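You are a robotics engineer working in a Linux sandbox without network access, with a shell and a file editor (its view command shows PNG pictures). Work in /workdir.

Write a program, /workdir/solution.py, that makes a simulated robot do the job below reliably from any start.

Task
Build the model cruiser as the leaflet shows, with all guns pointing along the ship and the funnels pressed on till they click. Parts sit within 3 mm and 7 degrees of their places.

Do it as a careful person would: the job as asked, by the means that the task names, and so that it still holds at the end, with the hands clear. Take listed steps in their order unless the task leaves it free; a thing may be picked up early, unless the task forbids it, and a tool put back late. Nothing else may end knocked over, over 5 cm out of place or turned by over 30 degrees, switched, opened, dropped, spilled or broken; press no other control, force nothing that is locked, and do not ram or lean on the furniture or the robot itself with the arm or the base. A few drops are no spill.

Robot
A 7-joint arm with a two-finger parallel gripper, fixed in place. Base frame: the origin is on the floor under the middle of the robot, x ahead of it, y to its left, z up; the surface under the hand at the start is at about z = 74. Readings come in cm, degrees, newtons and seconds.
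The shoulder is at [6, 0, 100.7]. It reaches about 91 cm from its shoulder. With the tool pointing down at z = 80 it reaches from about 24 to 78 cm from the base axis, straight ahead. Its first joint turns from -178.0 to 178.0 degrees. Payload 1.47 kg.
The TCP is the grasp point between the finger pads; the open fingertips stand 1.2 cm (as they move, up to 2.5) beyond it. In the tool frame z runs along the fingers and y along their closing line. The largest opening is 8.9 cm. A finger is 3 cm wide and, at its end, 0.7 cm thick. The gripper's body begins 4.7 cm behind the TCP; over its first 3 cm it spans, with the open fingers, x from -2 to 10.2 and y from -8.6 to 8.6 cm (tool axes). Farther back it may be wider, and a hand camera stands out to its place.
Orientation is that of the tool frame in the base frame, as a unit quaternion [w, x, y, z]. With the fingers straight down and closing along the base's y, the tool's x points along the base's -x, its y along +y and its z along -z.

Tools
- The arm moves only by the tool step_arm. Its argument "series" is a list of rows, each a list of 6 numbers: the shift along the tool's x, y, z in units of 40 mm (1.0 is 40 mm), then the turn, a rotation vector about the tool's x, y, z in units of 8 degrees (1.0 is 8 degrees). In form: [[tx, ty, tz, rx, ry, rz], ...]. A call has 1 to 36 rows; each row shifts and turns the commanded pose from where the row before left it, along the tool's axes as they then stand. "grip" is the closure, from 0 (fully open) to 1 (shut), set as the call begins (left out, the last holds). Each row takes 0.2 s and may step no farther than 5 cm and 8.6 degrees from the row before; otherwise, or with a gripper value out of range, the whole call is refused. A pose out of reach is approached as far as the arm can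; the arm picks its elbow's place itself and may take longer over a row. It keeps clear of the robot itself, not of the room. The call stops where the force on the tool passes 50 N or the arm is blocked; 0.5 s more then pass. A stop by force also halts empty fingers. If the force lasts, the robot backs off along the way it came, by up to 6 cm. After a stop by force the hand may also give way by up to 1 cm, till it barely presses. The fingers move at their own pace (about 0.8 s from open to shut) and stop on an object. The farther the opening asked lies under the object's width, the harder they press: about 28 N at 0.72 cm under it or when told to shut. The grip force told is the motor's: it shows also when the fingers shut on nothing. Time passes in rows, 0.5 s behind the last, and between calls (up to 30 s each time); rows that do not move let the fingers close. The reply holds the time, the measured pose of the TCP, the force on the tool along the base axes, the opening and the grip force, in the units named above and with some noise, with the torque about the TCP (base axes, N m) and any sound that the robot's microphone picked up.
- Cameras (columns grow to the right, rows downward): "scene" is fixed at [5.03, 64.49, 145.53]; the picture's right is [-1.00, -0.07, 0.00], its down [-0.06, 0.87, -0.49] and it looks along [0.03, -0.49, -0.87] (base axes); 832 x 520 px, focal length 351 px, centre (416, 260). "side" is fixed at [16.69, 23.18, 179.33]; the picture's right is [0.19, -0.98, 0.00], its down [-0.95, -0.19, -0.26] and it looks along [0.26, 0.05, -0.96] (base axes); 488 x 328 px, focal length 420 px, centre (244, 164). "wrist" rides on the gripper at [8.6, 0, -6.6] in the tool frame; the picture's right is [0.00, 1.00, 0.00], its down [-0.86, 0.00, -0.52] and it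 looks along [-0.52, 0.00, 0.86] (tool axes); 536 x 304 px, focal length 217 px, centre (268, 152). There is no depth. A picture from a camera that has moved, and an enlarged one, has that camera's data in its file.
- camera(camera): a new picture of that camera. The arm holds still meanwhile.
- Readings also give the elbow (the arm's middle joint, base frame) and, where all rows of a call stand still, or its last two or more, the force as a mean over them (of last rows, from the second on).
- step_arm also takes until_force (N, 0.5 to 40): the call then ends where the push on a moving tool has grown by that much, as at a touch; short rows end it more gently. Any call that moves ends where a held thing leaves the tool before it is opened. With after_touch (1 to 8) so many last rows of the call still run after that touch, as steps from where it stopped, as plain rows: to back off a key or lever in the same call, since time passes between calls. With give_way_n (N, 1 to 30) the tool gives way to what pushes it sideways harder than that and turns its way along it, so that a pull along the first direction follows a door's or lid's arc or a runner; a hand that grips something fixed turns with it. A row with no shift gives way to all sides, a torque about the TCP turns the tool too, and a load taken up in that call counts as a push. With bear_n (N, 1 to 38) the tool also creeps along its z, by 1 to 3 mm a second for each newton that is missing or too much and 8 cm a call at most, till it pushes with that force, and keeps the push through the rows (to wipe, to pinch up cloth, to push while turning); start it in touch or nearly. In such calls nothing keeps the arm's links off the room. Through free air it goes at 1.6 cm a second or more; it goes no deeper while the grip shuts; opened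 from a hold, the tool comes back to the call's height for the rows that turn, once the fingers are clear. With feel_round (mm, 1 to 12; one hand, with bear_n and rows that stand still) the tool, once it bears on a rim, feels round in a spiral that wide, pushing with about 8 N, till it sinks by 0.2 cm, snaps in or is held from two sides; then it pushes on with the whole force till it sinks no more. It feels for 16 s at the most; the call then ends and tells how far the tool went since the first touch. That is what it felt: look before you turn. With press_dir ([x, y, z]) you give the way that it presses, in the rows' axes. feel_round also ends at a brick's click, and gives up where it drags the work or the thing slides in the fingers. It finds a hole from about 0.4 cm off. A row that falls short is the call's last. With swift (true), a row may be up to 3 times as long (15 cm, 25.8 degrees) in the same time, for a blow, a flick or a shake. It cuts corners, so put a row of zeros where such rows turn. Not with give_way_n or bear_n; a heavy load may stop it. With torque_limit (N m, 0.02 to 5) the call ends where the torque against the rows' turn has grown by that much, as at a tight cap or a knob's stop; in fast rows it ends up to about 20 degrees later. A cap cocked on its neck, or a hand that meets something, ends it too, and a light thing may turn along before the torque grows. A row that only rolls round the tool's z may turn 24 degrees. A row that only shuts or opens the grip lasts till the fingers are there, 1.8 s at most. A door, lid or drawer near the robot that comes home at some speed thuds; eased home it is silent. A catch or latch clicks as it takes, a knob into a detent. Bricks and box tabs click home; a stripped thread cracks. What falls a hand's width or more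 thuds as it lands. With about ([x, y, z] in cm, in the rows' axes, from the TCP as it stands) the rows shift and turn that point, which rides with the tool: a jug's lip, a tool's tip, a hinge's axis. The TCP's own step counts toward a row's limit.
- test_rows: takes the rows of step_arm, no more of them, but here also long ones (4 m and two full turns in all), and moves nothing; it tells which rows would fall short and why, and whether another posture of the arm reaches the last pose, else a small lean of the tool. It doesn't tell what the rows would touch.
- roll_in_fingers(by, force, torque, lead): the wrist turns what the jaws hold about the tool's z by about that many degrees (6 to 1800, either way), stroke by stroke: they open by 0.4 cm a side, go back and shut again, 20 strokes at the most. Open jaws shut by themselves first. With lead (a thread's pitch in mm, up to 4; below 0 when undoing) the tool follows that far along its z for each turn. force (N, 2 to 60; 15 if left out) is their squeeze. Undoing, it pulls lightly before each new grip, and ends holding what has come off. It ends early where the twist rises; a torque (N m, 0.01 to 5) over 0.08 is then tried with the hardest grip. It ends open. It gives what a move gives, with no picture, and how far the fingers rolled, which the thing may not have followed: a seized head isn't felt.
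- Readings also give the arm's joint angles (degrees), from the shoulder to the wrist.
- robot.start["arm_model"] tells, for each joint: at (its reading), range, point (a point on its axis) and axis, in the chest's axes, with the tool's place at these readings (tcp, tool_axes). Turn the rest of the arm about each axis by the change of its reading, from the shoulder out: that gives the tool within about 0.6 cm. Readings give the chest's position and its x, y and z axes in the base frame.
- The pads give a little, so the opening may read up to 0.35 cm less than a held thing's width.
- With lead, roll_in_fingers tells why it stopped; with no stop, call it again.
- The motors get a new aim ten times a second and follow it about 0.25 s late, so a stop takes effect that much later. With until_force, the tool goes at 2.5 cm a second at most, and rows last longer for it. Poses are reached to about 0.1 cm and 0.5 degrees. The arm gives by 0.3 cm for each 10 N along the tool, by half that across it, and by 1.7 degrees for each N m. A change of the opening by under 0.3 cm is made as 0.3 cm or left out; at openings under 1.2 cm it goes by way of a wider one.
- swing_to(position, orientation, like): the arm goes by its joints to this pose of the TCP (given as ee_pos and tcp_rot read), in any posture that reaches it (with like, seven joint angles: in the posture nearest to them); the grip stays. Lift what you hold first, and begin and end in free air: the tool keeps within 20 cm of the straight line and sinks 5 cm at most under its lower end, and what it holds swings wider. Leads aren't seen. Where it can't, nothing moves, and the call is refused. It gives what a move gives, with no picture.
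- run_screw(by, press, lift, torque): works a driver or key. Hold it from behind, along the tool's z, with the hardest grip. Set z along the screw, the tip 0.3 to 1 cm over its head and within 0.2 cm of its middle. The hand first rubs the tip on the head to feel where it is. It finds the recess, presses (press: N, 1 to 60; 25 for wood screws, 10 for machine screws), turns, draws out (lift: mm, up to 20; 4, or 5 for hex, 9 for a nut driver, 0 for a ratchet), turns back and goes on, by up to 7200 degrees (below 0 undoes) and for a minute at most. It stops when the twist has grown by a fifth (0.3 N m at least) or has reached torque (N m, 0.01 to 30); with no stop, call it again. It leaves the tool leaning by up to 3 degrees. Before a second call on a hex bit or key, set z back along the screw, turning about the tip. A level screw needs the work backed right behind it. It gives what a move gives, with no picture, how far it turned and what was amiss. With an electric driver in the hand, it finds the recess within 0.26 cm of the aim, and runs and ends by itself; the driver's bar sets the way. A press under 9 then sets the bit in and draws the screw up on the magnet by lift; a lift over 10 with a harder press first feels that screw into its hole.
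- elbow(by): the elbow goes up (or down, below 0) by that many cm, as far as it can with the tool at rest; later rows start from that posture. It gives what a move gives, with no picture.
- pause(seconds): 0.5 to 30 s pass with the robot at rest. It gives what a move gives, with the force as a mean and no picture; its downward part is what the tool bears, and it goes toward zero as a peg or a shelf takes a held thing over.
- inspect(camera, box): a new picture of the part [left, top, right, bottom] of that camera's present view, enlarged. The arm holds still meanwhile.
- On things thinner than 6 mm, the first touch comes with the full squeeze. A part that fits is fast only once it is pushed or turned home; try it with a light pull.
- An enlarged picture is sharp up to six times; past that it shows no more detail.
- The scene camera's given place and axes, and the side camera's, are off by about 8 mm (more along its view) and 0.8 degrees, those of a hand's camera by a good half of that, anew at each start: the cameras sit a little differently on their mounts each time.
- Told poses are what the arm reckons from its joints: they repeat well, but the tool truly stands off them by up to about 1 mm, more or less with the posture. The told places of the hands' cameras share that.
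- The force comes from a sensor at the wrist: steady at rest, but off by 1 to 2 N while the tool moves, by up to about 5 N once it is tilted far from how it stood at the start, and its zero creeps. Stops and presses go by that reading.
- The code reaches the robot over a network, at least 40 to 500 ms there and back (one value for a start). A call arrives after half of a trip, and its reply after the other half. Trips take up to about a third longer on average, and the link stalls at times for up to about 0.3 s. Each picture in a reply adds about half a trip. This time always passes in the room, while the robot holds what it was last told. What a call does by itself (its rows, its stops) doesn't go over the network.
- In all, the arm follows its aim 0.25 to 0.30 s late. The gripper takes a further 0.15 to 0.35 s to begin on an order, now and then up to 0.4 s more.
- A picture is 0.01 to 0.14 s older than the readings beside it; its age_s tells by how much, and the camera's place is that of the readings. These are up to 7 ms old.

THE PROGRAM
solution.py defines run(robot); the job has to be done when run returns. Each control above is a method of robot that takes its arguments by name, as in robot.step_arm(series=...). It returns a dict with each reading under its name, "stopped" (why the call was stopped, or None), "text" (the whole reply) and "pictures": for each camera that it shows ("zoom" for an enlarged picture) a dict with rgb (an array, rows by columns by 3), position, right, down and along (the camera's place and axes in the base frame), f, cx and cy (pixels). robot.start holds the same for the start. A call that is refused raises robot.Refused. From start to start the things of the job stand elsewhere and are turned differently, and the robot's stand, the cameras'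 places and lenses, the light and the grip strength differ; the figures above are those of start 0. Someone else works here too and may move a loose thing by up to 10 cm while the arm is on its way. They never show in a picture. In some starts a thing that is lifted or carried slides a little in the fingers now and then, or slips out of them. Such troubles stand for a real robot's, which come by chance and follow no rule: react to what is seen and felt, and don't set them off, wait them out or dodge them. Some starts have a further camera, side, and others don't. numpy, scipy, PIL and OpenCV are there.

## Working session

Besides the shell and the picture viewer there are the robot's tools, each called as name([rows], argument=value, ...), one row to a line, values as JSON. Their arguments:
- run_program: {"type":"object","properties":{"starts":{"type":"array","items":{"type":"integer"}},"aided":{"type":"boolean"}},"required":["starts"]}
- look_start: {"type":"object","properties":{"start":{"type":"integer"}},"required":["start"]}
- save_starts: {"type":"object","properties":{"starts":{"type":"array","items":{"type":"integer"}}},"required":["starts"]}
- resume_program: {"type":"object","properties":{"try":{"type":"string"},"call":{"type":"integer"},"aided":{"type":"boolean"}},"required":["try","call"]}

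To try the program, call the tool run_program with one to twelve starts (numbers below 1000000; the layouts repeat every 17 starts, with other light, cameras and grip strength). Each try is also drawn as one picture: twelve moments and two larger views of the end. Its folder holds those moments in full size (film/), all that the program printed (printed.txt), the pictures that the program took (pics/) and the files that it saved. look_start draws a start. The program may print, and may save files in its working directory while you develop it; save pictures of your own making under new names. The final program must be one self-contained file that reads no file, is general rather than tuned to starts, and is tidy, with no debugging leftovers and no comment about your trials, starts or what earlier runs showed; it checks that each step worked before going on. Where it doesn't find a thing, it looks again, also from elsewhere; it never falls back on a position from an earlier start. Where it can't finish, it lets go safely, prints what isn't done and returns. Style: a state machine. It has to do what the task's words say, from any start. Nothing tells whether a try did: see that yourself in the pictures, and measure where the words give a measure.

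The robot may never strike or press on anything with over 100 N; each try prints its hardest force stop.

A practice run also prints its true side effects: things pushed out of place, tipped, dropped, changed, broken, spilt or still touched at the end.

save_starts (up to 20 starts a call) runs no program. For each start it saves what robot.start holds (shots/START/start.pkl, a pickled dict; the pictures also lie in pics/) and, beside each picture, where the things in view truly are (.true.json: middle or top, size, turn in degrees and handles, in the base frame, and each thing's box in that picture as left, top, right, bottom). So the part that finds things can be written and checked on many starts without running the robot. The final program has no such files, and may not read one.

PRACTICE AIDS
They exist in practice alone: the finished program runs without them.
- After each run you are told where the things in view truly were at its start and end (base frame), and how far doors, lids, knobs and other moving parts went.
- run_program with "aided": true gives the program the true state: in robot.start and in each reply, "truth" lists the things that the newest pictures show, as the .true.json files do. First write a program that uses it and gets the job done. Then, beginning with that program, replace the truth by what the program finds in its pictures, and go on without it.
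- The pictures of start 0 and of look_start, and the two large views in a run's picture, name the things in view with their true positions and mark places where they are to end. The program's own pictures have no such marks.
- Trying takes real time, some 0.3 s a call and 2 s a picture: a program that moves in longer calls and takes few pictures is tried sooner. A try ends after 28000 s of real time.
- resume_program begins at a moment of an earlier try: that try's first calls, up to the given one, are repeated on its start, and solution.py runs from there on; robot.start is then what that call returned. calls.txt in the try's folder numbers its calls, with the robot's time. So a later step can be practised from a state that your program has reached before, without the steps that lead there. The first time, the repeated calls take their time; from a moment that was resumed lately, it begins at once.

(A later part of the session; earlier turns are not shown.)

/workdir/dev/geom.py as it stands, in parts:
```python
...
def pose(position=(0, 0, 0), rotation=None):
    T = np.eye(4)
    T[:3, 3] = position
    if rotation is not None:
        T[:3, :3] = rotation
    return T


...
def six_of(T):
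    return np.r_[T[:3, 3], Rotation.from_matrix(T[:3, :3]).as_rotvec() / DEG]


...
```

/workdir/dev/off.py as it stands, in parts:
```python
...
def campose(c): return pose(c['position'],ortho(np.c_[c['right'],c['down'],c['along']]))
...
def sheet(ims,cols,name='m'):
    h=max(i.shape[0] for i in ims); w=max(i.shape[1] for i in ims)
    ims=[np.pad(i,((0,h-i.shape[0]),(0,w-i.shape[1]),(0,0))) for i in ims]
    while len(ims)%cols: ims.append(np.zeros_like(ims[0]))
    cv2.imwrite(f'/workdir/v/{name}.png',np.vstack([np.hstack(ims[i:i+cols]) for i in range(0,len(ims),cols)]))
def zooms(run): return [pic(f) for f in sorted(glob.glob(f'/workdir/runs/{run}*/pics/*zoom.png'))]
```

```bash
cd /workdir && cat dev/vis.py dev/off.py dev/xlib.py
```

```text
# ---------------------------------------------------------------- seeing

class View:
    """A picture, with the camera's pose as the robot tells it."""

    def __init__(self, picture, opening=None):
        u, _, v = np.linalg.svd(np.c_[picture['right'], picture['down'], picture['along']])
        self.told = pose(picture['position'], u @ v)
        self.f = float(picture['f'])
        self.centre = np.array([picture['cx'], picture['cy']], float) - 0.5
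        self.image = cv2.GaussianBlur(np.asarray(picture['rgb'], np.float32), (0, 0), 0.7)
        self.size = np.array(self.image.shape[1::-1])
        self.opening = opening

    def pixels(self, points):
        """Where points of the camera's frame show."""
        return self.centre + self.f * points[..., :2] / np.maximum(points[..., 2:], 0.5)

    def holds(self, pixels, margin=2.0):
        return ((pixels >= margin) & (pixels <= self.size - 1 - margin)).all(-1)

    def colours(self, pixels):
        pixels = np.asarray(pixels, np.float32)
        grid = pixels.reshape(len(pixels), -1, 2)
        found = cv2.remap(self.image, grid, None, cv2.INTER_LINEAR, borderMode=cv2.BORDER_REPLICATE)
        return found.reshape(pixels.shape[:-1] + (3,))

    def edges_across(self, pixels, normals, reach, keep=3):
        """The offsets and the strengths (0 to 1) of the clearest edges along each normal."""
        steps = np.arange(-reach - 2, reach + 3)
        sideways = normals[:, ::-1] * (1, -1)
        grid = (pixels[:, None, None] + steps[:, None, None] * normals[:, None, None]
                + np.array([-2.0, 0.0, 2.0])[:, None] * sideways[:, None, None])
        profile = self.colours(grid).mean(2)
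        slope = np.linalg.norm(profile[:, 2:] - profile[:, :-2], axis=2)
        left, middle, right = slope[:, :-2], slope[:, 1:-1], slope[:, 2:]
        contrast = middle / (5.0 + 0.07 * profile[:, 2:-2].mean(2))
        contrast[(middle < left) | (middle <= right)] = 0
        places = steps[2:-2] + (0.5 * (left - right) / np.minimum(left - 2 * middle + right, -1e-6)).clip(-1, 1)
        best = np.argsort(-contrast, axis=1)[:, :keep]
        contrast = np.take_along_axis(contrast, best, 1)
        return np.take_along_axis(places, best, 1), contrast ** 3 / (1 + contrast ** 3)


class Sighting:
    """A shape in a view: its pose in the camera's frame, and what may hide it (shapes with such poses)."""

    def __init__(self, view, shape, place, blockers=()):
        self.view, self.shape, self.place, self.blockers = view, shape, place, blockers

    def in_sight(self, index):
        points = apply(self.place, self.shape.points[index])
        keep = self.view.holds(self.view.pixels(points), 3) & (points[:, 2] > 2)
        for shape, place in self.blockers:
            back = inv(place)
            if keep.any():
                keep[keep] = ~shape.hides(back[:3, 3], apply(back, points[keep]))
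        return index[keep]

    def pixels(self, index):
        return self.view.pixels(apply(self.place, self.shape.points[index]))

    def samples(self):
        """The edge points in sight: indices, pixels, normals, lengths (px) and pixels per cm."""
        index = self.in_sight(self.shape.visible(inv(self.place)[:3, 3]))
        points = apply(self.place, self.shape.points[index])
        pixels = self.view.pixels(points)
        run = (self.view.pixels(points + 0.01 * self.shape.tangents[index] @ self.place[:3, :3].T) - pixels) / 0.01
        lengths = np.linalg.norm(run, axis=1) * self.shape.lengths[index]
        return index, pixels, unit(run)[:, ::-1] * (1, -1), lengths, self.view.f / points[:, 2]


class Fit:
    """Values that bring the edges of shapes onto those in the pictures.

    model(values) gives the sightings; spread is how far each value is expected to lie from 0;
    reaches are the distances (cm) within which edges are looked for, round by round.
    """

    def __init__(self, model, spread, reaches, start=None):
        self.spread = np.asarray(spread, float)
        self.values = np.zeros(len(spread)) if start is None else np.array(start, float)
        self.error = self.spread.copy()
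        self.match = self.length = 0.0
        for reach in reaches:
            self.improve(model, reach)

    def improve(self, model, reach):
        sightings = model(self.values)
        moved = [model(self.values + 1e-3 * e) for e in np.eye(len(self.values))]
        rows = []
        for k, sighting in enumerate(sightings):
            index, pixels, normals, lengths, scale = sighting.samples()
            if len(index):
                slopes = np.stack([((m[k].pixels(index) - pixels) * normals).sum(1) / 1e-3 for m in moved], 1)
                span = int(np.clip(reach * np.median(scale), 3, 60))
                offsets, strengths = sighting.view.edges_across(pixels, normals, span, 3 if span < 12 else 5)
                pad = ((0, 0), (0, 5 - offsets.shape[1]))
                rows.append((slopes, np.pad(offsets, pad), np.pad(strengths, pad), lengths, scale,
                             np.full(len(index), span), np.full(len(index), k)))
        if not rows:
            self.match = self.length = 0.0
            return
        slopes, offsets, strengths, lengths, scale, span, owner = map(np.concatenate, zip(*rows))
        noise = np.hypot(0.6, 0.012 * scale)
        step = np.zeros(len(self.values))
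        for share in (0.6, 0.6, 0.5, 0.4, 0.3, 0.3, 0.2, 0.2):
            width = np.maximum(share * span, noise)
            left = offsets - (slopes @ step)[:, None]
            odds = strengths * np.exp(-0.5 * (left / width[:, None]) ** 2)
            odds /= odds.sum(1, keepdims=True) + 0.25
            weight = lengths / (15.0 * noise * width)
            normal = (slopes * (weight * odds.sum(1))[:, None]).T @ slopes + np.diag(self.spread ** -2)
            pull = slopes.T @ (weight * (odds * offsets).sum(1)) - self.values / self.spread ** 2
            step = np.linalg.solve(normal, pull)
        self.values = self.values + step
        self.error = np.sqrt(np.diag(np.linalg.inv(normal)))
        left = offsets - (slopes @ step)[:, None]
        found = (strengths * np.exp(-0.5 * (left / (1.6 * noise[:, None])) ** 2)).max(1)
        self.length = float((lengths / scale).sum())
        self.match = float((found * lengths / scale).sum() / self.length)
        self.matches = [float(np.average(found[owner == k], weights=lengths[owner == k])) if (owner == k).any()
                        else 0.0 for k in range(len(sightings))]
# offline helpers
import json,glob,sys,pickle
def _load(*names):
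    for n in names: exec(compile(open(f'/workdir/dev/{n}.py').read(),n,'exec'),globals())
_load('head','geom')
np.set_printoptions(precision=3,suppress=True,linewidth=170)
def pic(f):
    c=json.load(open(f[:-3]+'json')); c={k:(np.array(v) if isinstance(v,list) else v) for k,v in c.items()}
    c['rgb']=cv2.imread(f)[:,:,::-1].copy(); c['file']=f; return c
def ortho(R):
    u,_,v=np.linalg.svd(R); return u@v
def campose(c): return pose(c['position'],ortho(np.c_[c['right'],c['down'],c['along']]))
def rect(c,T,mount,xr,yr,s=40,grid=1.0,gamma=0.7):
    a,b=np.meshgrid(np.arange(xr[0],xr[1],1/s),np.arange(yr[1],yr[0],-1/s))
    P=apply(inv(campose(c)@mount)@T,np.stack([a,b,0*a],-1))
    u=c['cx']+c['f']*P[...,0]/P[...,2]-.5; v=c['cy']+c['f']*P[...,1]/P[...,2]-.5
    o=cv2.remap(c['rgb'][:,:,::-1].copy(),u.astype('f4'),v.astype('f4'),cv2.INTER_CUBIC)
    o=(255*(o/255.)**gamma).astype('u1')
    if grid:
        for x in np.arange(np.ceil(xr[0]/grid),xr[1]/grid)*grid:
            for y in np.arange(np.ceil(yr[0]/grid),yr[1]/grid)*grid:
                cv2.circle(o,(int(round((x-xr[0])*s)),int(round((yr[1]-y)*s))),1,(0,0,255) if x*y==0 else (255,0,0),-1)
    return o
_load('vis')
def draw(s,k=1,crop=True,gamma=0.7):
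    im=(255*(s.view.image[:,:,::-1].clip(0,255)/255.)**gamma).astype('u1'); im=cv2.resize(im,None,fx=k,fy=k,interpolation=cv2.INTER_CUBIC)
    i,px,*_=s.samples()
    for u,v in (px+.5)*k-.5: 
        if 0<=int(round(v))<im.shape[0] and 0<=int(round(u))<im.shape[1]: cv2.circle(im,(int(round(u*8)),int(round(v*8))),5,(255,0,255),-1,cv2.LINE_AA,3)
    return im
def sheet(ims,cols,name='m'):
    h=max(i.shape[0] for i in ims); w=max(i.shape[1] for i in ims)
    ims=[np.pad(i,((0,h-i.shape[0]),(0,w-i.shape[1]),(0,0))) for i in ims]
    while len(ims)%cols: ims.append(np.zeros_like(ims[0]))
    cv2.imwrite(f'/workdir/v/{name}.png',np.vstack([np.hstack(ims[i:i+cols]) for i in range(0,len(ims),cols)]))
def zooms(run): return [pic(f) for f in sorted(glob.glob(f'/workdir/runs/{run}*/pics/*zoom.png'))]
import numpy as np, pickle
from scipy.spatial.transform import Rotation as Rot
D=np.pi/180
def rotz(a): return Rot.from_rotvec([0,0,a*D]).as_matrix()
def tool(psi,lean=0.0):
    return rotz(psi)@np.diag([-1.,1,-1])@Rot.from_rotvec([0,-lean*D,0]).as_matrix()
CAM=np.array([8.6,0,-6.6])
class X:
    def __init__(s,robot):
        s.r=robot; s.log=[]; s.take(robot.start)
    def take(s,r):
        s.last=r
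        if 'ee_pos' in r:
            s.p=np.array(r['ee_pos'],float); q=r['tcp_rot']; s.R=Rot.from_quat([q[1],q[2],q[3],q[0]]).as_matrix()
        return r
    def rows(s,p,R,step=3.0,turn=7.0,p0=None,R0=None):
        p0=s.p if p0 is None else p0; R0=s.R if R0 is None else R0
        rv=Rot.from_matrix(R0.T@R).as_rotvec()
        n=max(1,int(np.ceil(max(np.linalg.norm(p-p0)/step,np.linalg.norm(rv)/D/turn))))
        out=[]; Rk=R0
        for i in range(n):
            out.append(list(Rk.T@(p-p0)/n/4)+list(rv/n/D/8)); Rk=Rk@Rot.from_rotvec(rv/n).as_matrix()
        return [[float(v) for v in r] for r in out]
    def go(s,p,R=None,step=3.0,say=False,**kw):
        p=np.array(p,float); R=s.R if R is None else R
        rows=s.rows(p,R,step)
        while rows:
            r=s.take(s.r.step_arm(series=rows[:36],**kw)); rows=rows[36:]
            if r['stopped']: print('stopped',r['stopped']); break
        e=np.linalg.norm(s.p-p); a=Rot.from_matrix(s.R.T@R).magnitude()/D
        if say or e>0.3: print('go',p.round(2),'err',(s.p-p).round(2),'ang %.2f'%a,r['joint angles'],r['wrist_force'],r['gripper_width'])
        return r
    def view(s,target,psi,dist,lean=0):
        R=tool(psi,lean); along=R@np.array([-0.5173,0,0.8559])
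        return s.go(np.array(target)-along*dist-R@CAM,R)
    def proj(s,P):
        c=s.p+s.R@CAM; v=s.R.T@(np.array(P)-c)
        z=v@[-0.5173,0,0.8559]; return np.array([268+216.8*v[1]/z,152+216.8*(v@[-0.8559,0,-0.5173])/z])
    def zoom(s,P,k,cam='wrist'):
        u=s.proj(P); w,h=268/k,152/k
        u=np.clip(u,[w,h],[536-w,304-h])
        return s.r.inspect(camera='wrist',box=[float(u[0]-w),float(u[1]-h),float(u[0]+w),float(u[1]+h)])
    def zoomfix(s,cam,P,k):
        c=s.r.start['pictures'][cam]; v=np.array(P)-c['position']; z=v@c['along']
        u=np.array([c['cx']+c['f']*(v@c['right'])/z,c['cy']+c['f']*(v@c['down'])/z]); w,h=c['cx']/k,c['cy']/k
        u=np.clip(u,[w,h],[2*c['cx']-w,2*c['cy']-h])
        return s.r.inspect(camera=cam,box=[float(u[0]-w),float(u[1]-h),float(u[0]+w),float(u[1]+h)])
```

```bash
cd /workdir && cat dev/measure_parts.py
```

```text
exec(open('/workdir/dev/off.py').read())
M,H,e=pickle.load(open('dev/cal0.pkl','rb')); C8=zooms('008'); C4=zooms('004')[6:]; C5=zooms('005'); C7=zooms('007')
def P(x,y,a,off=0): return flat(x+off*np.cos(a*DEG),y+off*np.sin(a*DEG),74.016,a)
def oval(a,b,n):
    t=np.arange(16)*np.pi/8; return np.c_[a*np.sign(np.cos(t))*abs(np.cos(t))**(2/n),b*np.sign(np.sin(t))*abs(np.sin(t))**(2/n)].round(7)
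def turret(d,ys):
    S=[prism(oval(d['a'],d['b'],d['n']),0,d['h'])]
    for y in ys:
        g=pose((0,y*d.get('gy',0),d['gz']),turn((0,1,0),-90+d['el']))
        S+=[lathe([(d['r0'],d['a']-.1),(d['r1'],d['l1'])],g,n=12),lathe([(d['r2'],d['l1']),(d['r3'],d['l'])],g,n=12),lathe([(d['cr'],d['h']),(d['cr'],d['h']+d['ch'])],pose((d['cx'],y*d.get('gy',0),0)),n=12)]
    return S,[]
def lens(d,k=1): return mirrored([(d['l'],0),(d['x1'],d['y1']),(d['x2'],d['y2']),(d['x3'],d['y3']),(0,d['w']),(-d['x3'],d['y3']),(-d['x2'],d['y2']),(-d['x1'],d['y1']),(-d['l'],0)])
def boat(d):
    o=lens(d); return [prism(o*(d['kx'],d['ky']),0,d['h']),Solid([(o,d['h']),(o,d['h2']),(o*(d['tx'],.06),d['h3'])])],[]
def stud(a,b,z,h1,h,c,x=0): return Solid([(rectangle(a,b),z),(rectangle(a,b),z+h1),(rectangle(a-c,b-c),z+h)],pose((x,0,0)))
def bridge(d):
    o=mirrored([(d['xb'],d['w']),(d['xc'],d['w']),(d['xf'],d['wf'])]); i=mirrored([(d['xb']-d['t'],d['w']-d['t']),(d['xc']+.42*d['t'],d['w']-d['t']),(d['xf']+d['t'],d['wf']-.42*d['t'])])
    return [prism(o,0,d['h']),stud(d['sa'],d['sb'],d['h'],d['s1'],d['s2'],d['sc'])],[mark(i,d['h'])]
def wheel(d): return [prism(rectangle(d['a'],d['b']),0,d['h']),prism(rectangle(d['ra'],d['rb']),d['h'],d['h2'])],[]
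def tub(d): return [lathe([(d['r0'],0),(d['r'],d['h0']),(d['r'],d['h'])])],[mark(circle(d['ri']),d['h']),mark(circle(d['rh']),d['hf'])]
def funnel(d):
    g=pose((0,0,d['zc']),turn((0,1,0),90))@pose((0,0,-2.5))
    return [lathe([(d['r'],0),(d['r'],d['hb'])],g,n=32),lathe([(d['r2'],d['hb']),(d['r2'],d['h'])],g,n=32)],[mark(circle(d['rb']),0,g,-1),mark(circle(d['ri']),d['h'],g)]
def deck(d):
    a,b=d['xa'],d['xb']; o=mirrored([(b,d['y0']),(b-d['e1'],d['y1']),(b-d['e2'],d['w']),(a+d['e2'],d['w']),(a+d['e1'],d['y1']),(a,d['y0'])])
    S=[prism(o,0,d['h']),stud(d['sa'],d['sb'],d['h'],d['s1'],d['s2'],d['sc'],d['sx']),prism(rectangle(d['ka'],d['kb']),d['h'],d['h']+d['kh'],pose((d['kx'],0,0)))]
    S+=[lathe([(d['fr'],0),(d['fr'],d['f1']),(d['fr2'],d['f2'])],pose((d[k],0,d['h']))) for k in ('fa','fb','fc')]
    return S,[]
jobs={'small':(lambda d:turret(d,[0]),dict(a=1.1,b=.95,n=2.5,h=1.4,gz=.85,el=2,r0=.26,r1=.23,l1=1.5,r2=.17,r3=.12,l=3.2,cr=.2,ch=.1,cx=.2),P(32.98,23.34,-87.5),C8[20:23]+C4[0::7]),
'twin':(lambda d:turret(d,[-1,1]),dict(a=1.9,b=1.5,n=2.5,h=1.6,gz=.9,gy=.55,el=2,r0=.26,r1=.23,l1=2.3,r2=.17,r3=.12,l=5.2,cr=.2,ch=.1,cx=.2),P(29.17,52.15,128,1.6),C8[32:35]+C4[1::7]),
'boat':(boat,dict(l=2.63,x1=2.1,y1=.39,x2=1.4,y2=.62,x3=.7,y3=.76,w=.8,kx=.98,ky=.97,h=1.15,h2=1.25,h3=1.5,tx=.8),P(15.18,45.5,131),C8[26:29]+C4[2::7]),
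'bridge':(bridge,dict(xb=1.6,w=2.6,xc=-.4,xf=-1.9,wf=1.0,t=.13,h=1.6,sa=.4,sb=.7,s1=.35,s2=.5,sc=.1),P(19.7,61,-136,.15),C8[35:38]+C4[3::7]),
'wheel':(wheel,dict(a=1.0,b=1.3,h=1.6,ra=1.06,rb=1.36,h2=1.7),P(24.35,35.05,135),C8[23:26]+C4[4::7]),
'tub':(tub,dict(r0=.75,r=1.08,h0=.25,h=1.3,ri=.96,rh=.235,hf=1.12),P(66.37,12.14,41),C4[5::7]+C8[39:41]),
'funnel':(funnel,dict(zc=1.23,r=1.2,hb=4.45,r2=1.23,h=5.5,rb=.75,ri=1.05),P(40.85,18.05,152),C8[29:32]+C5[22:25]),
'deck':(deck,dict(xa=-11.15,xb=11.15,y0=.45,y1=1.2,e1=.35,e2=1.0,w=1.95,h=2.2,sa=.7,sb=.8,s1=.25,s2=.4,sc=.1,sx=-8.6,ka=.8,kb=.9,kh=.45,kx=9.6,fr=.7,f1=.45,f2=.6,fr2=.56,fa=-3.5,fb=1.0,fc=5.5),P(37.45,35.05,-31),C5[13:19])}
ims=[]
for name in sys.argv[1:]:
    build,d0,T0,C=jobs[name]; V=[View(c) for c in C]; keys=list(d0); cnt=Shape(*build(d0)).counts; cache={}
    def model(p):
        k=tuple(p[4:4+len(keys)])
        if k not in cache: cache[k]=Shape(*build({n:d0[n]+v for n,v in zip(keys,k)}),counts=cnt)
        T=T0@flat(*p[:4]); e=p[4+len(keys):].reshape(-1,3)
        return [Sighting(v,cache[k],inv(shifted(v.told,e[i])@M)@T) for i,v in enumerate(V)]
    F0=Fit(model,[.3,.3,.015,3]+[.002]*len(keys)+[.002]*(3*len(V)),[.5,.3,.15,.08,.05])
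    F=Fit(model,[.3,.3,.015,3]+[{'n':.5,'el':3,'xa':.02}.get(k,.12) for k in keys]+[.02]*(3*len(V)),[.06,.05,.04,.04,.04,.04],F0.values); p=F.values
    print(name,six_of(T0@flat(*p[:4])),round(F.match,2),{n:round(float(d0[n]+v),3) for n,v in zip(keys,p[4:])})
    S=model(p); ims+=[draw(S[i])[:,68:468] for i in (0,2)]
sheet(ims[::2][:1]+ims[8:14:1]+ims[7:8],4)
```

View /workdir/start0/pics/000_scene.png

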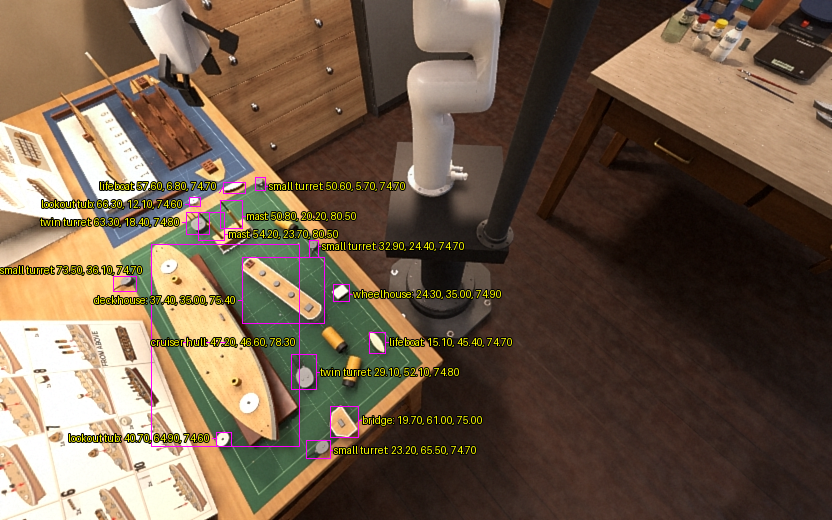

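View /workdir/v/m.png

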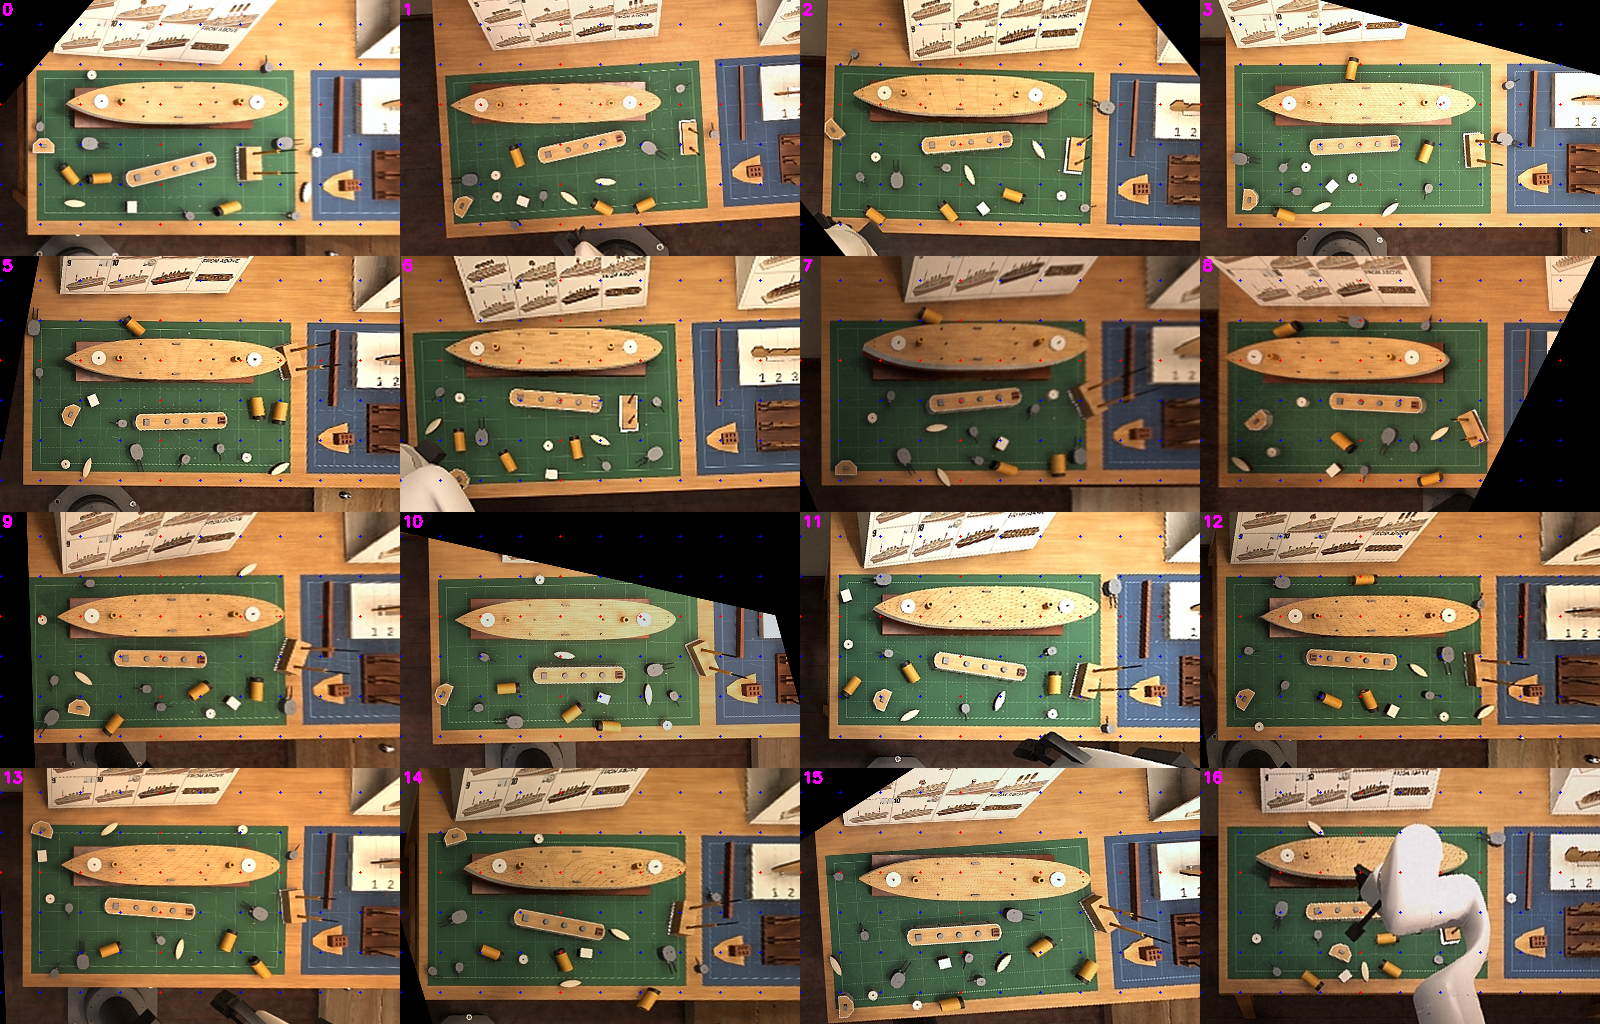

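```bash
cd /workdir && ls shots/0/pics && python3 -c "
import json
t=json.load(open('shots/0/pics/000_scene.true.json'))
for x in (t if isinstance(t,list) else t.items()): print(x)
" | cut -c1-330; cat runs/008_start0/calls.txt | head -8; ls runs/008_start0
```

```text
000_scene.json
000_scene.png
000_scene.true.json
000_side.json
000_side.png
000_side.true.json
000_wrist.json
000_wrist.png
000_wrist.true.json
('time_s', 0.0)
('things', [{'name': 'cruiser hull', 'centre': [47.2, 46.6, 78.3], 'size': [50.0, 10.0, 8.6], 'yaw': -45.0, 'tilt': 0, 'foot_top_z': [74.0, 82.6], 'box': [151, 244, 299, 446]}, {'name': 'small turret', 'centre': [23.2, 65.5, 74.7], 'size': [4.3, 1.9, 1.5], 'yaw': -143.0, 'tilt': 0, 'foot_top_z': [74.0, 75.5], 'box': [306, 440, 3
1 1.8 s step_arm
2 3.4 s step_arm
3 5.0 s step_arm
4 5.9 s step_arm
5 8.1 s step_arm
6 8.2 s inspect
7 9.5 s step_arm
8 9.6 s inspect
calls.txt
film
film.png
pics
printed.txt
solution.py
```

```bash
cd /workdir && cat > /tmp/a.py <<'E'
exec(open('/workdir/dev/off.py').read())
C=zooms('008')
sheet([C[i]['rgb'][:,:,::-1] for i in (0,2,4,6,8,10,12,14,16,18,41,44)],3)
for s in range(17):
    st=pickle.load(open(f'shots/{s}/start.pkl','rb'))
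    t=json.load(open(f'shots/{s}/pics/000_scene.true.json'))['things']
    h=[x for x in t if x['name']=='cruiser hull']
    q=st['tcp_rot']; T=pose(st['ee_pos'],Rotation.from_quat([q[1],q[2],q[3],q[0]]).as_matrix()); w=st['pictures']['wrist']
    r=[np.hypot(x['centre'][0]-6,x['centre'][1]) for x in t if x['name'] in('small turret','twin turret','lifeboat','bridge','wheelhouse','lookout tub','mast','deckhouse')]
    print(s,st['ee_pos'],st['chest position'],h and (h[0]['centre'][:2],h[0]['yaw']),six_of(inv(T)@campose(w)).round(1),round(w['f'],1),w['rgb'].shape[:2],list(st['pictures']),round(min(r)),round(max(r)))
print(st['arm_model'])
E
python3 /tmp/a.py
```

```text
0 [51.24, 4.7, 102.93] [-0.01, 0.01, 100.7] ([47.2, 46.6], -45.0) [  8.6  -0.   -6.6 -24.4 -24.4  87.6] 216.8 (304, 536) ['scene', 'wrist', 'side'] 36 77
1 [35.79, 39.62, 109.62] [0.01, 0.0, 100.68] ([46.4, 63.5], -48.0) [  8.6   0.   -6.6 -24.4 -24.4  87.6] 216.8 (304, 536) ['scene', 'wrist', 'side'] 51 77
2 [17.84, 33.25, 110.36] [0.02, 0.01, 100.71] ([55.2, 47.4], -44.0) [  8.6   0.   -6.6 -24.4 -24.4  87.6] 216.8 (304, 536) ['scene', 'wrist', 'side'] 43 83
3 [18.58, 38.55, 104.9] [-0.02, 0.01, 100.69] ([51.3, 48.8], -45.0) [  8.6  -0.   -6.6 -24.3 -24.4  87.6] 216.8 (304, 536) ['scene', 'wrist', 'side'] 41 80
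4 [33.42, 41.13, 101.43] [-0.0, 0.01, 100.7] ([47.1, 52.6], -45.0) [  8.6  -0.   -6.6 -24.5 -24.3  87.6] 216.8 (304, 536) ['scene', 'wrist', 'side'] 37 62
5 [37.98, 19.14, 108.99] [0.0, 0.01, 100.7] ([51.3, 48.8], -45.0) [  8.6  -0.   -6.6 -24.4 -24.3  87.6] 216.8 (304, 536) ['scene', 'wrist', 'side'] 42 84
6 [16.92, 47.22, 101.81] [-0.03, 0.01, 100.72] ([51.9, 52.7], -47.0) [  8.7  -0.1  -6.6 -24.5 -24.5  87.5] 216.8 (304, 536) ['scene', 'wrist', 'side'] 41 70
7 [36.47, 14.29, 109.69] [0.01, 0.01, 100.71] ([51.3, 48.8], -45.0) [  8.6  -0.   -6.7 -24.3 -24.3  87.5] 216.8 (304, 536) ['scene', 'wrist', 'side'] 38 65
8 [40.39, 22.58, 102.83] [-0.02, 0.04, 100.7] ([55.8, 3.3], -90.0) [  8.6  -0.   -6.6 -24.4 -24.4  87.7] 216.8 (304, 536) ['scene', 'wrist', 'side'] 22 62
9 [44.41, 1.19, 110.63] [0.0, -0.01, 100.69] ([44.2, 48.8], -45.0) [  8.6  -0.   -6.6 -24.4 -24.4  87.6] 216.8 (304, 536) ['scene', 'wrist', 'side'] 38 75
10 [28.73, 29.62, 105.45] [-0.01, -0.0, 100.69] ([49.6, 50.6], -46.0) [  8.6  -0.   -6.6 -24.4 -24.5  87.6] 216.8 (304, 536) ['scene', 'wrist', 'side'] 45 81
11 [21.28, 34.24, 105.77] [0.01, 0.01, 100.71] ([47.8, 52.4], -45.0) [  8.6   0.   -6.6 -24.4 -24.5  87.6] 216.8 (304, 536) ['scene', 'wrist', 'side'] 43 81
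12 [40.4, 9.91, 104.43] [0.01, -0.0, 100.7] ([54.8, 38.2], -45.0) [  8.7   0.   -6.6 -24.4 -24.4  87.5] 216.8 (304, 536) ['scene', 'wrist', 'side'] 38 76
13 [27.57, 31.11, 106.39] [0.01, 0.01, 100.71] ([44.2, 48.8], -45.0) [  8.7   0.1  -6.6 -24.4 -24.4  87.5] 216.8 (304, 536) ['scene', 'wrist', 'side'] 41 80
14 [39.04, 4.11, 111.57] [-0.02, -0.02, 100.69] ([51.3, 48.8], -45.0) [  8.6  -0.   -6.6 -24.3 -24.3  87.5] 216.8 (304, 536) ['scene', 'wrist', 'side'] 40 81
15 [12.89, 36.58, 102.74] [-0.0, 0.01, 100.7] ([50.6, 40.4], -49.0) [  8.6  -0.1  -6.7 -24.3 -24.3  87.5] 216.8 (304, 536) ['scene', 'wrist', 'side'] 31 68
16 [33.9, 37.62, 102.51] [0.01, -0.0, 100.7] ([47.8, 52.4], -45.0) [  8.7  -0.   -6.6 -24.4 -24.4  87.6] 216.8 (304, 536) ['scene', 'wrist', 'side'] 41 78
{'at': [52.29, -1.92, 1.15, 109.51, 0.01, 72.43, -126.66], 'range': [[-175.0, 175.0], [-116.0, 118.0], [-175.0, 175.0], [-3.0, 181.0], [-175.0, 175.0], [-95.0, 178.0], [-175.0, 175.0]], 'point': [[6.0, 0.0, 0.0], [6.0, 0.0, 0.0], [5.4, -0.78, 29.28], [8.52, 3.44, 29.46], [29.37, 31.54, 26.5], [29.37, 31.54, 26.5], [33.9, 37.64, 16.8]], 'axis': [[0.0, 0.0, 1.0], [-0.7911, 0.6117, 0.0], [-0.0205, -0.0265, 0.9994], [-0.8032, 0.5957, -0.0007], [0.568, 0.7655, -0.3022], [-0.8031, 0.5958, -0.0004], [0.0002, -0.0005, -1.0]], 'slides': [False, False, False, False, False, False, False], 'tcp': [33.9, 37.63, 1.82], 'tool_axes': [[-1.0, -0.0016, -0.0002], [-0.0016, 1.0, -0.0005], [0.0002, -0.0005, -1.0]]}
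```

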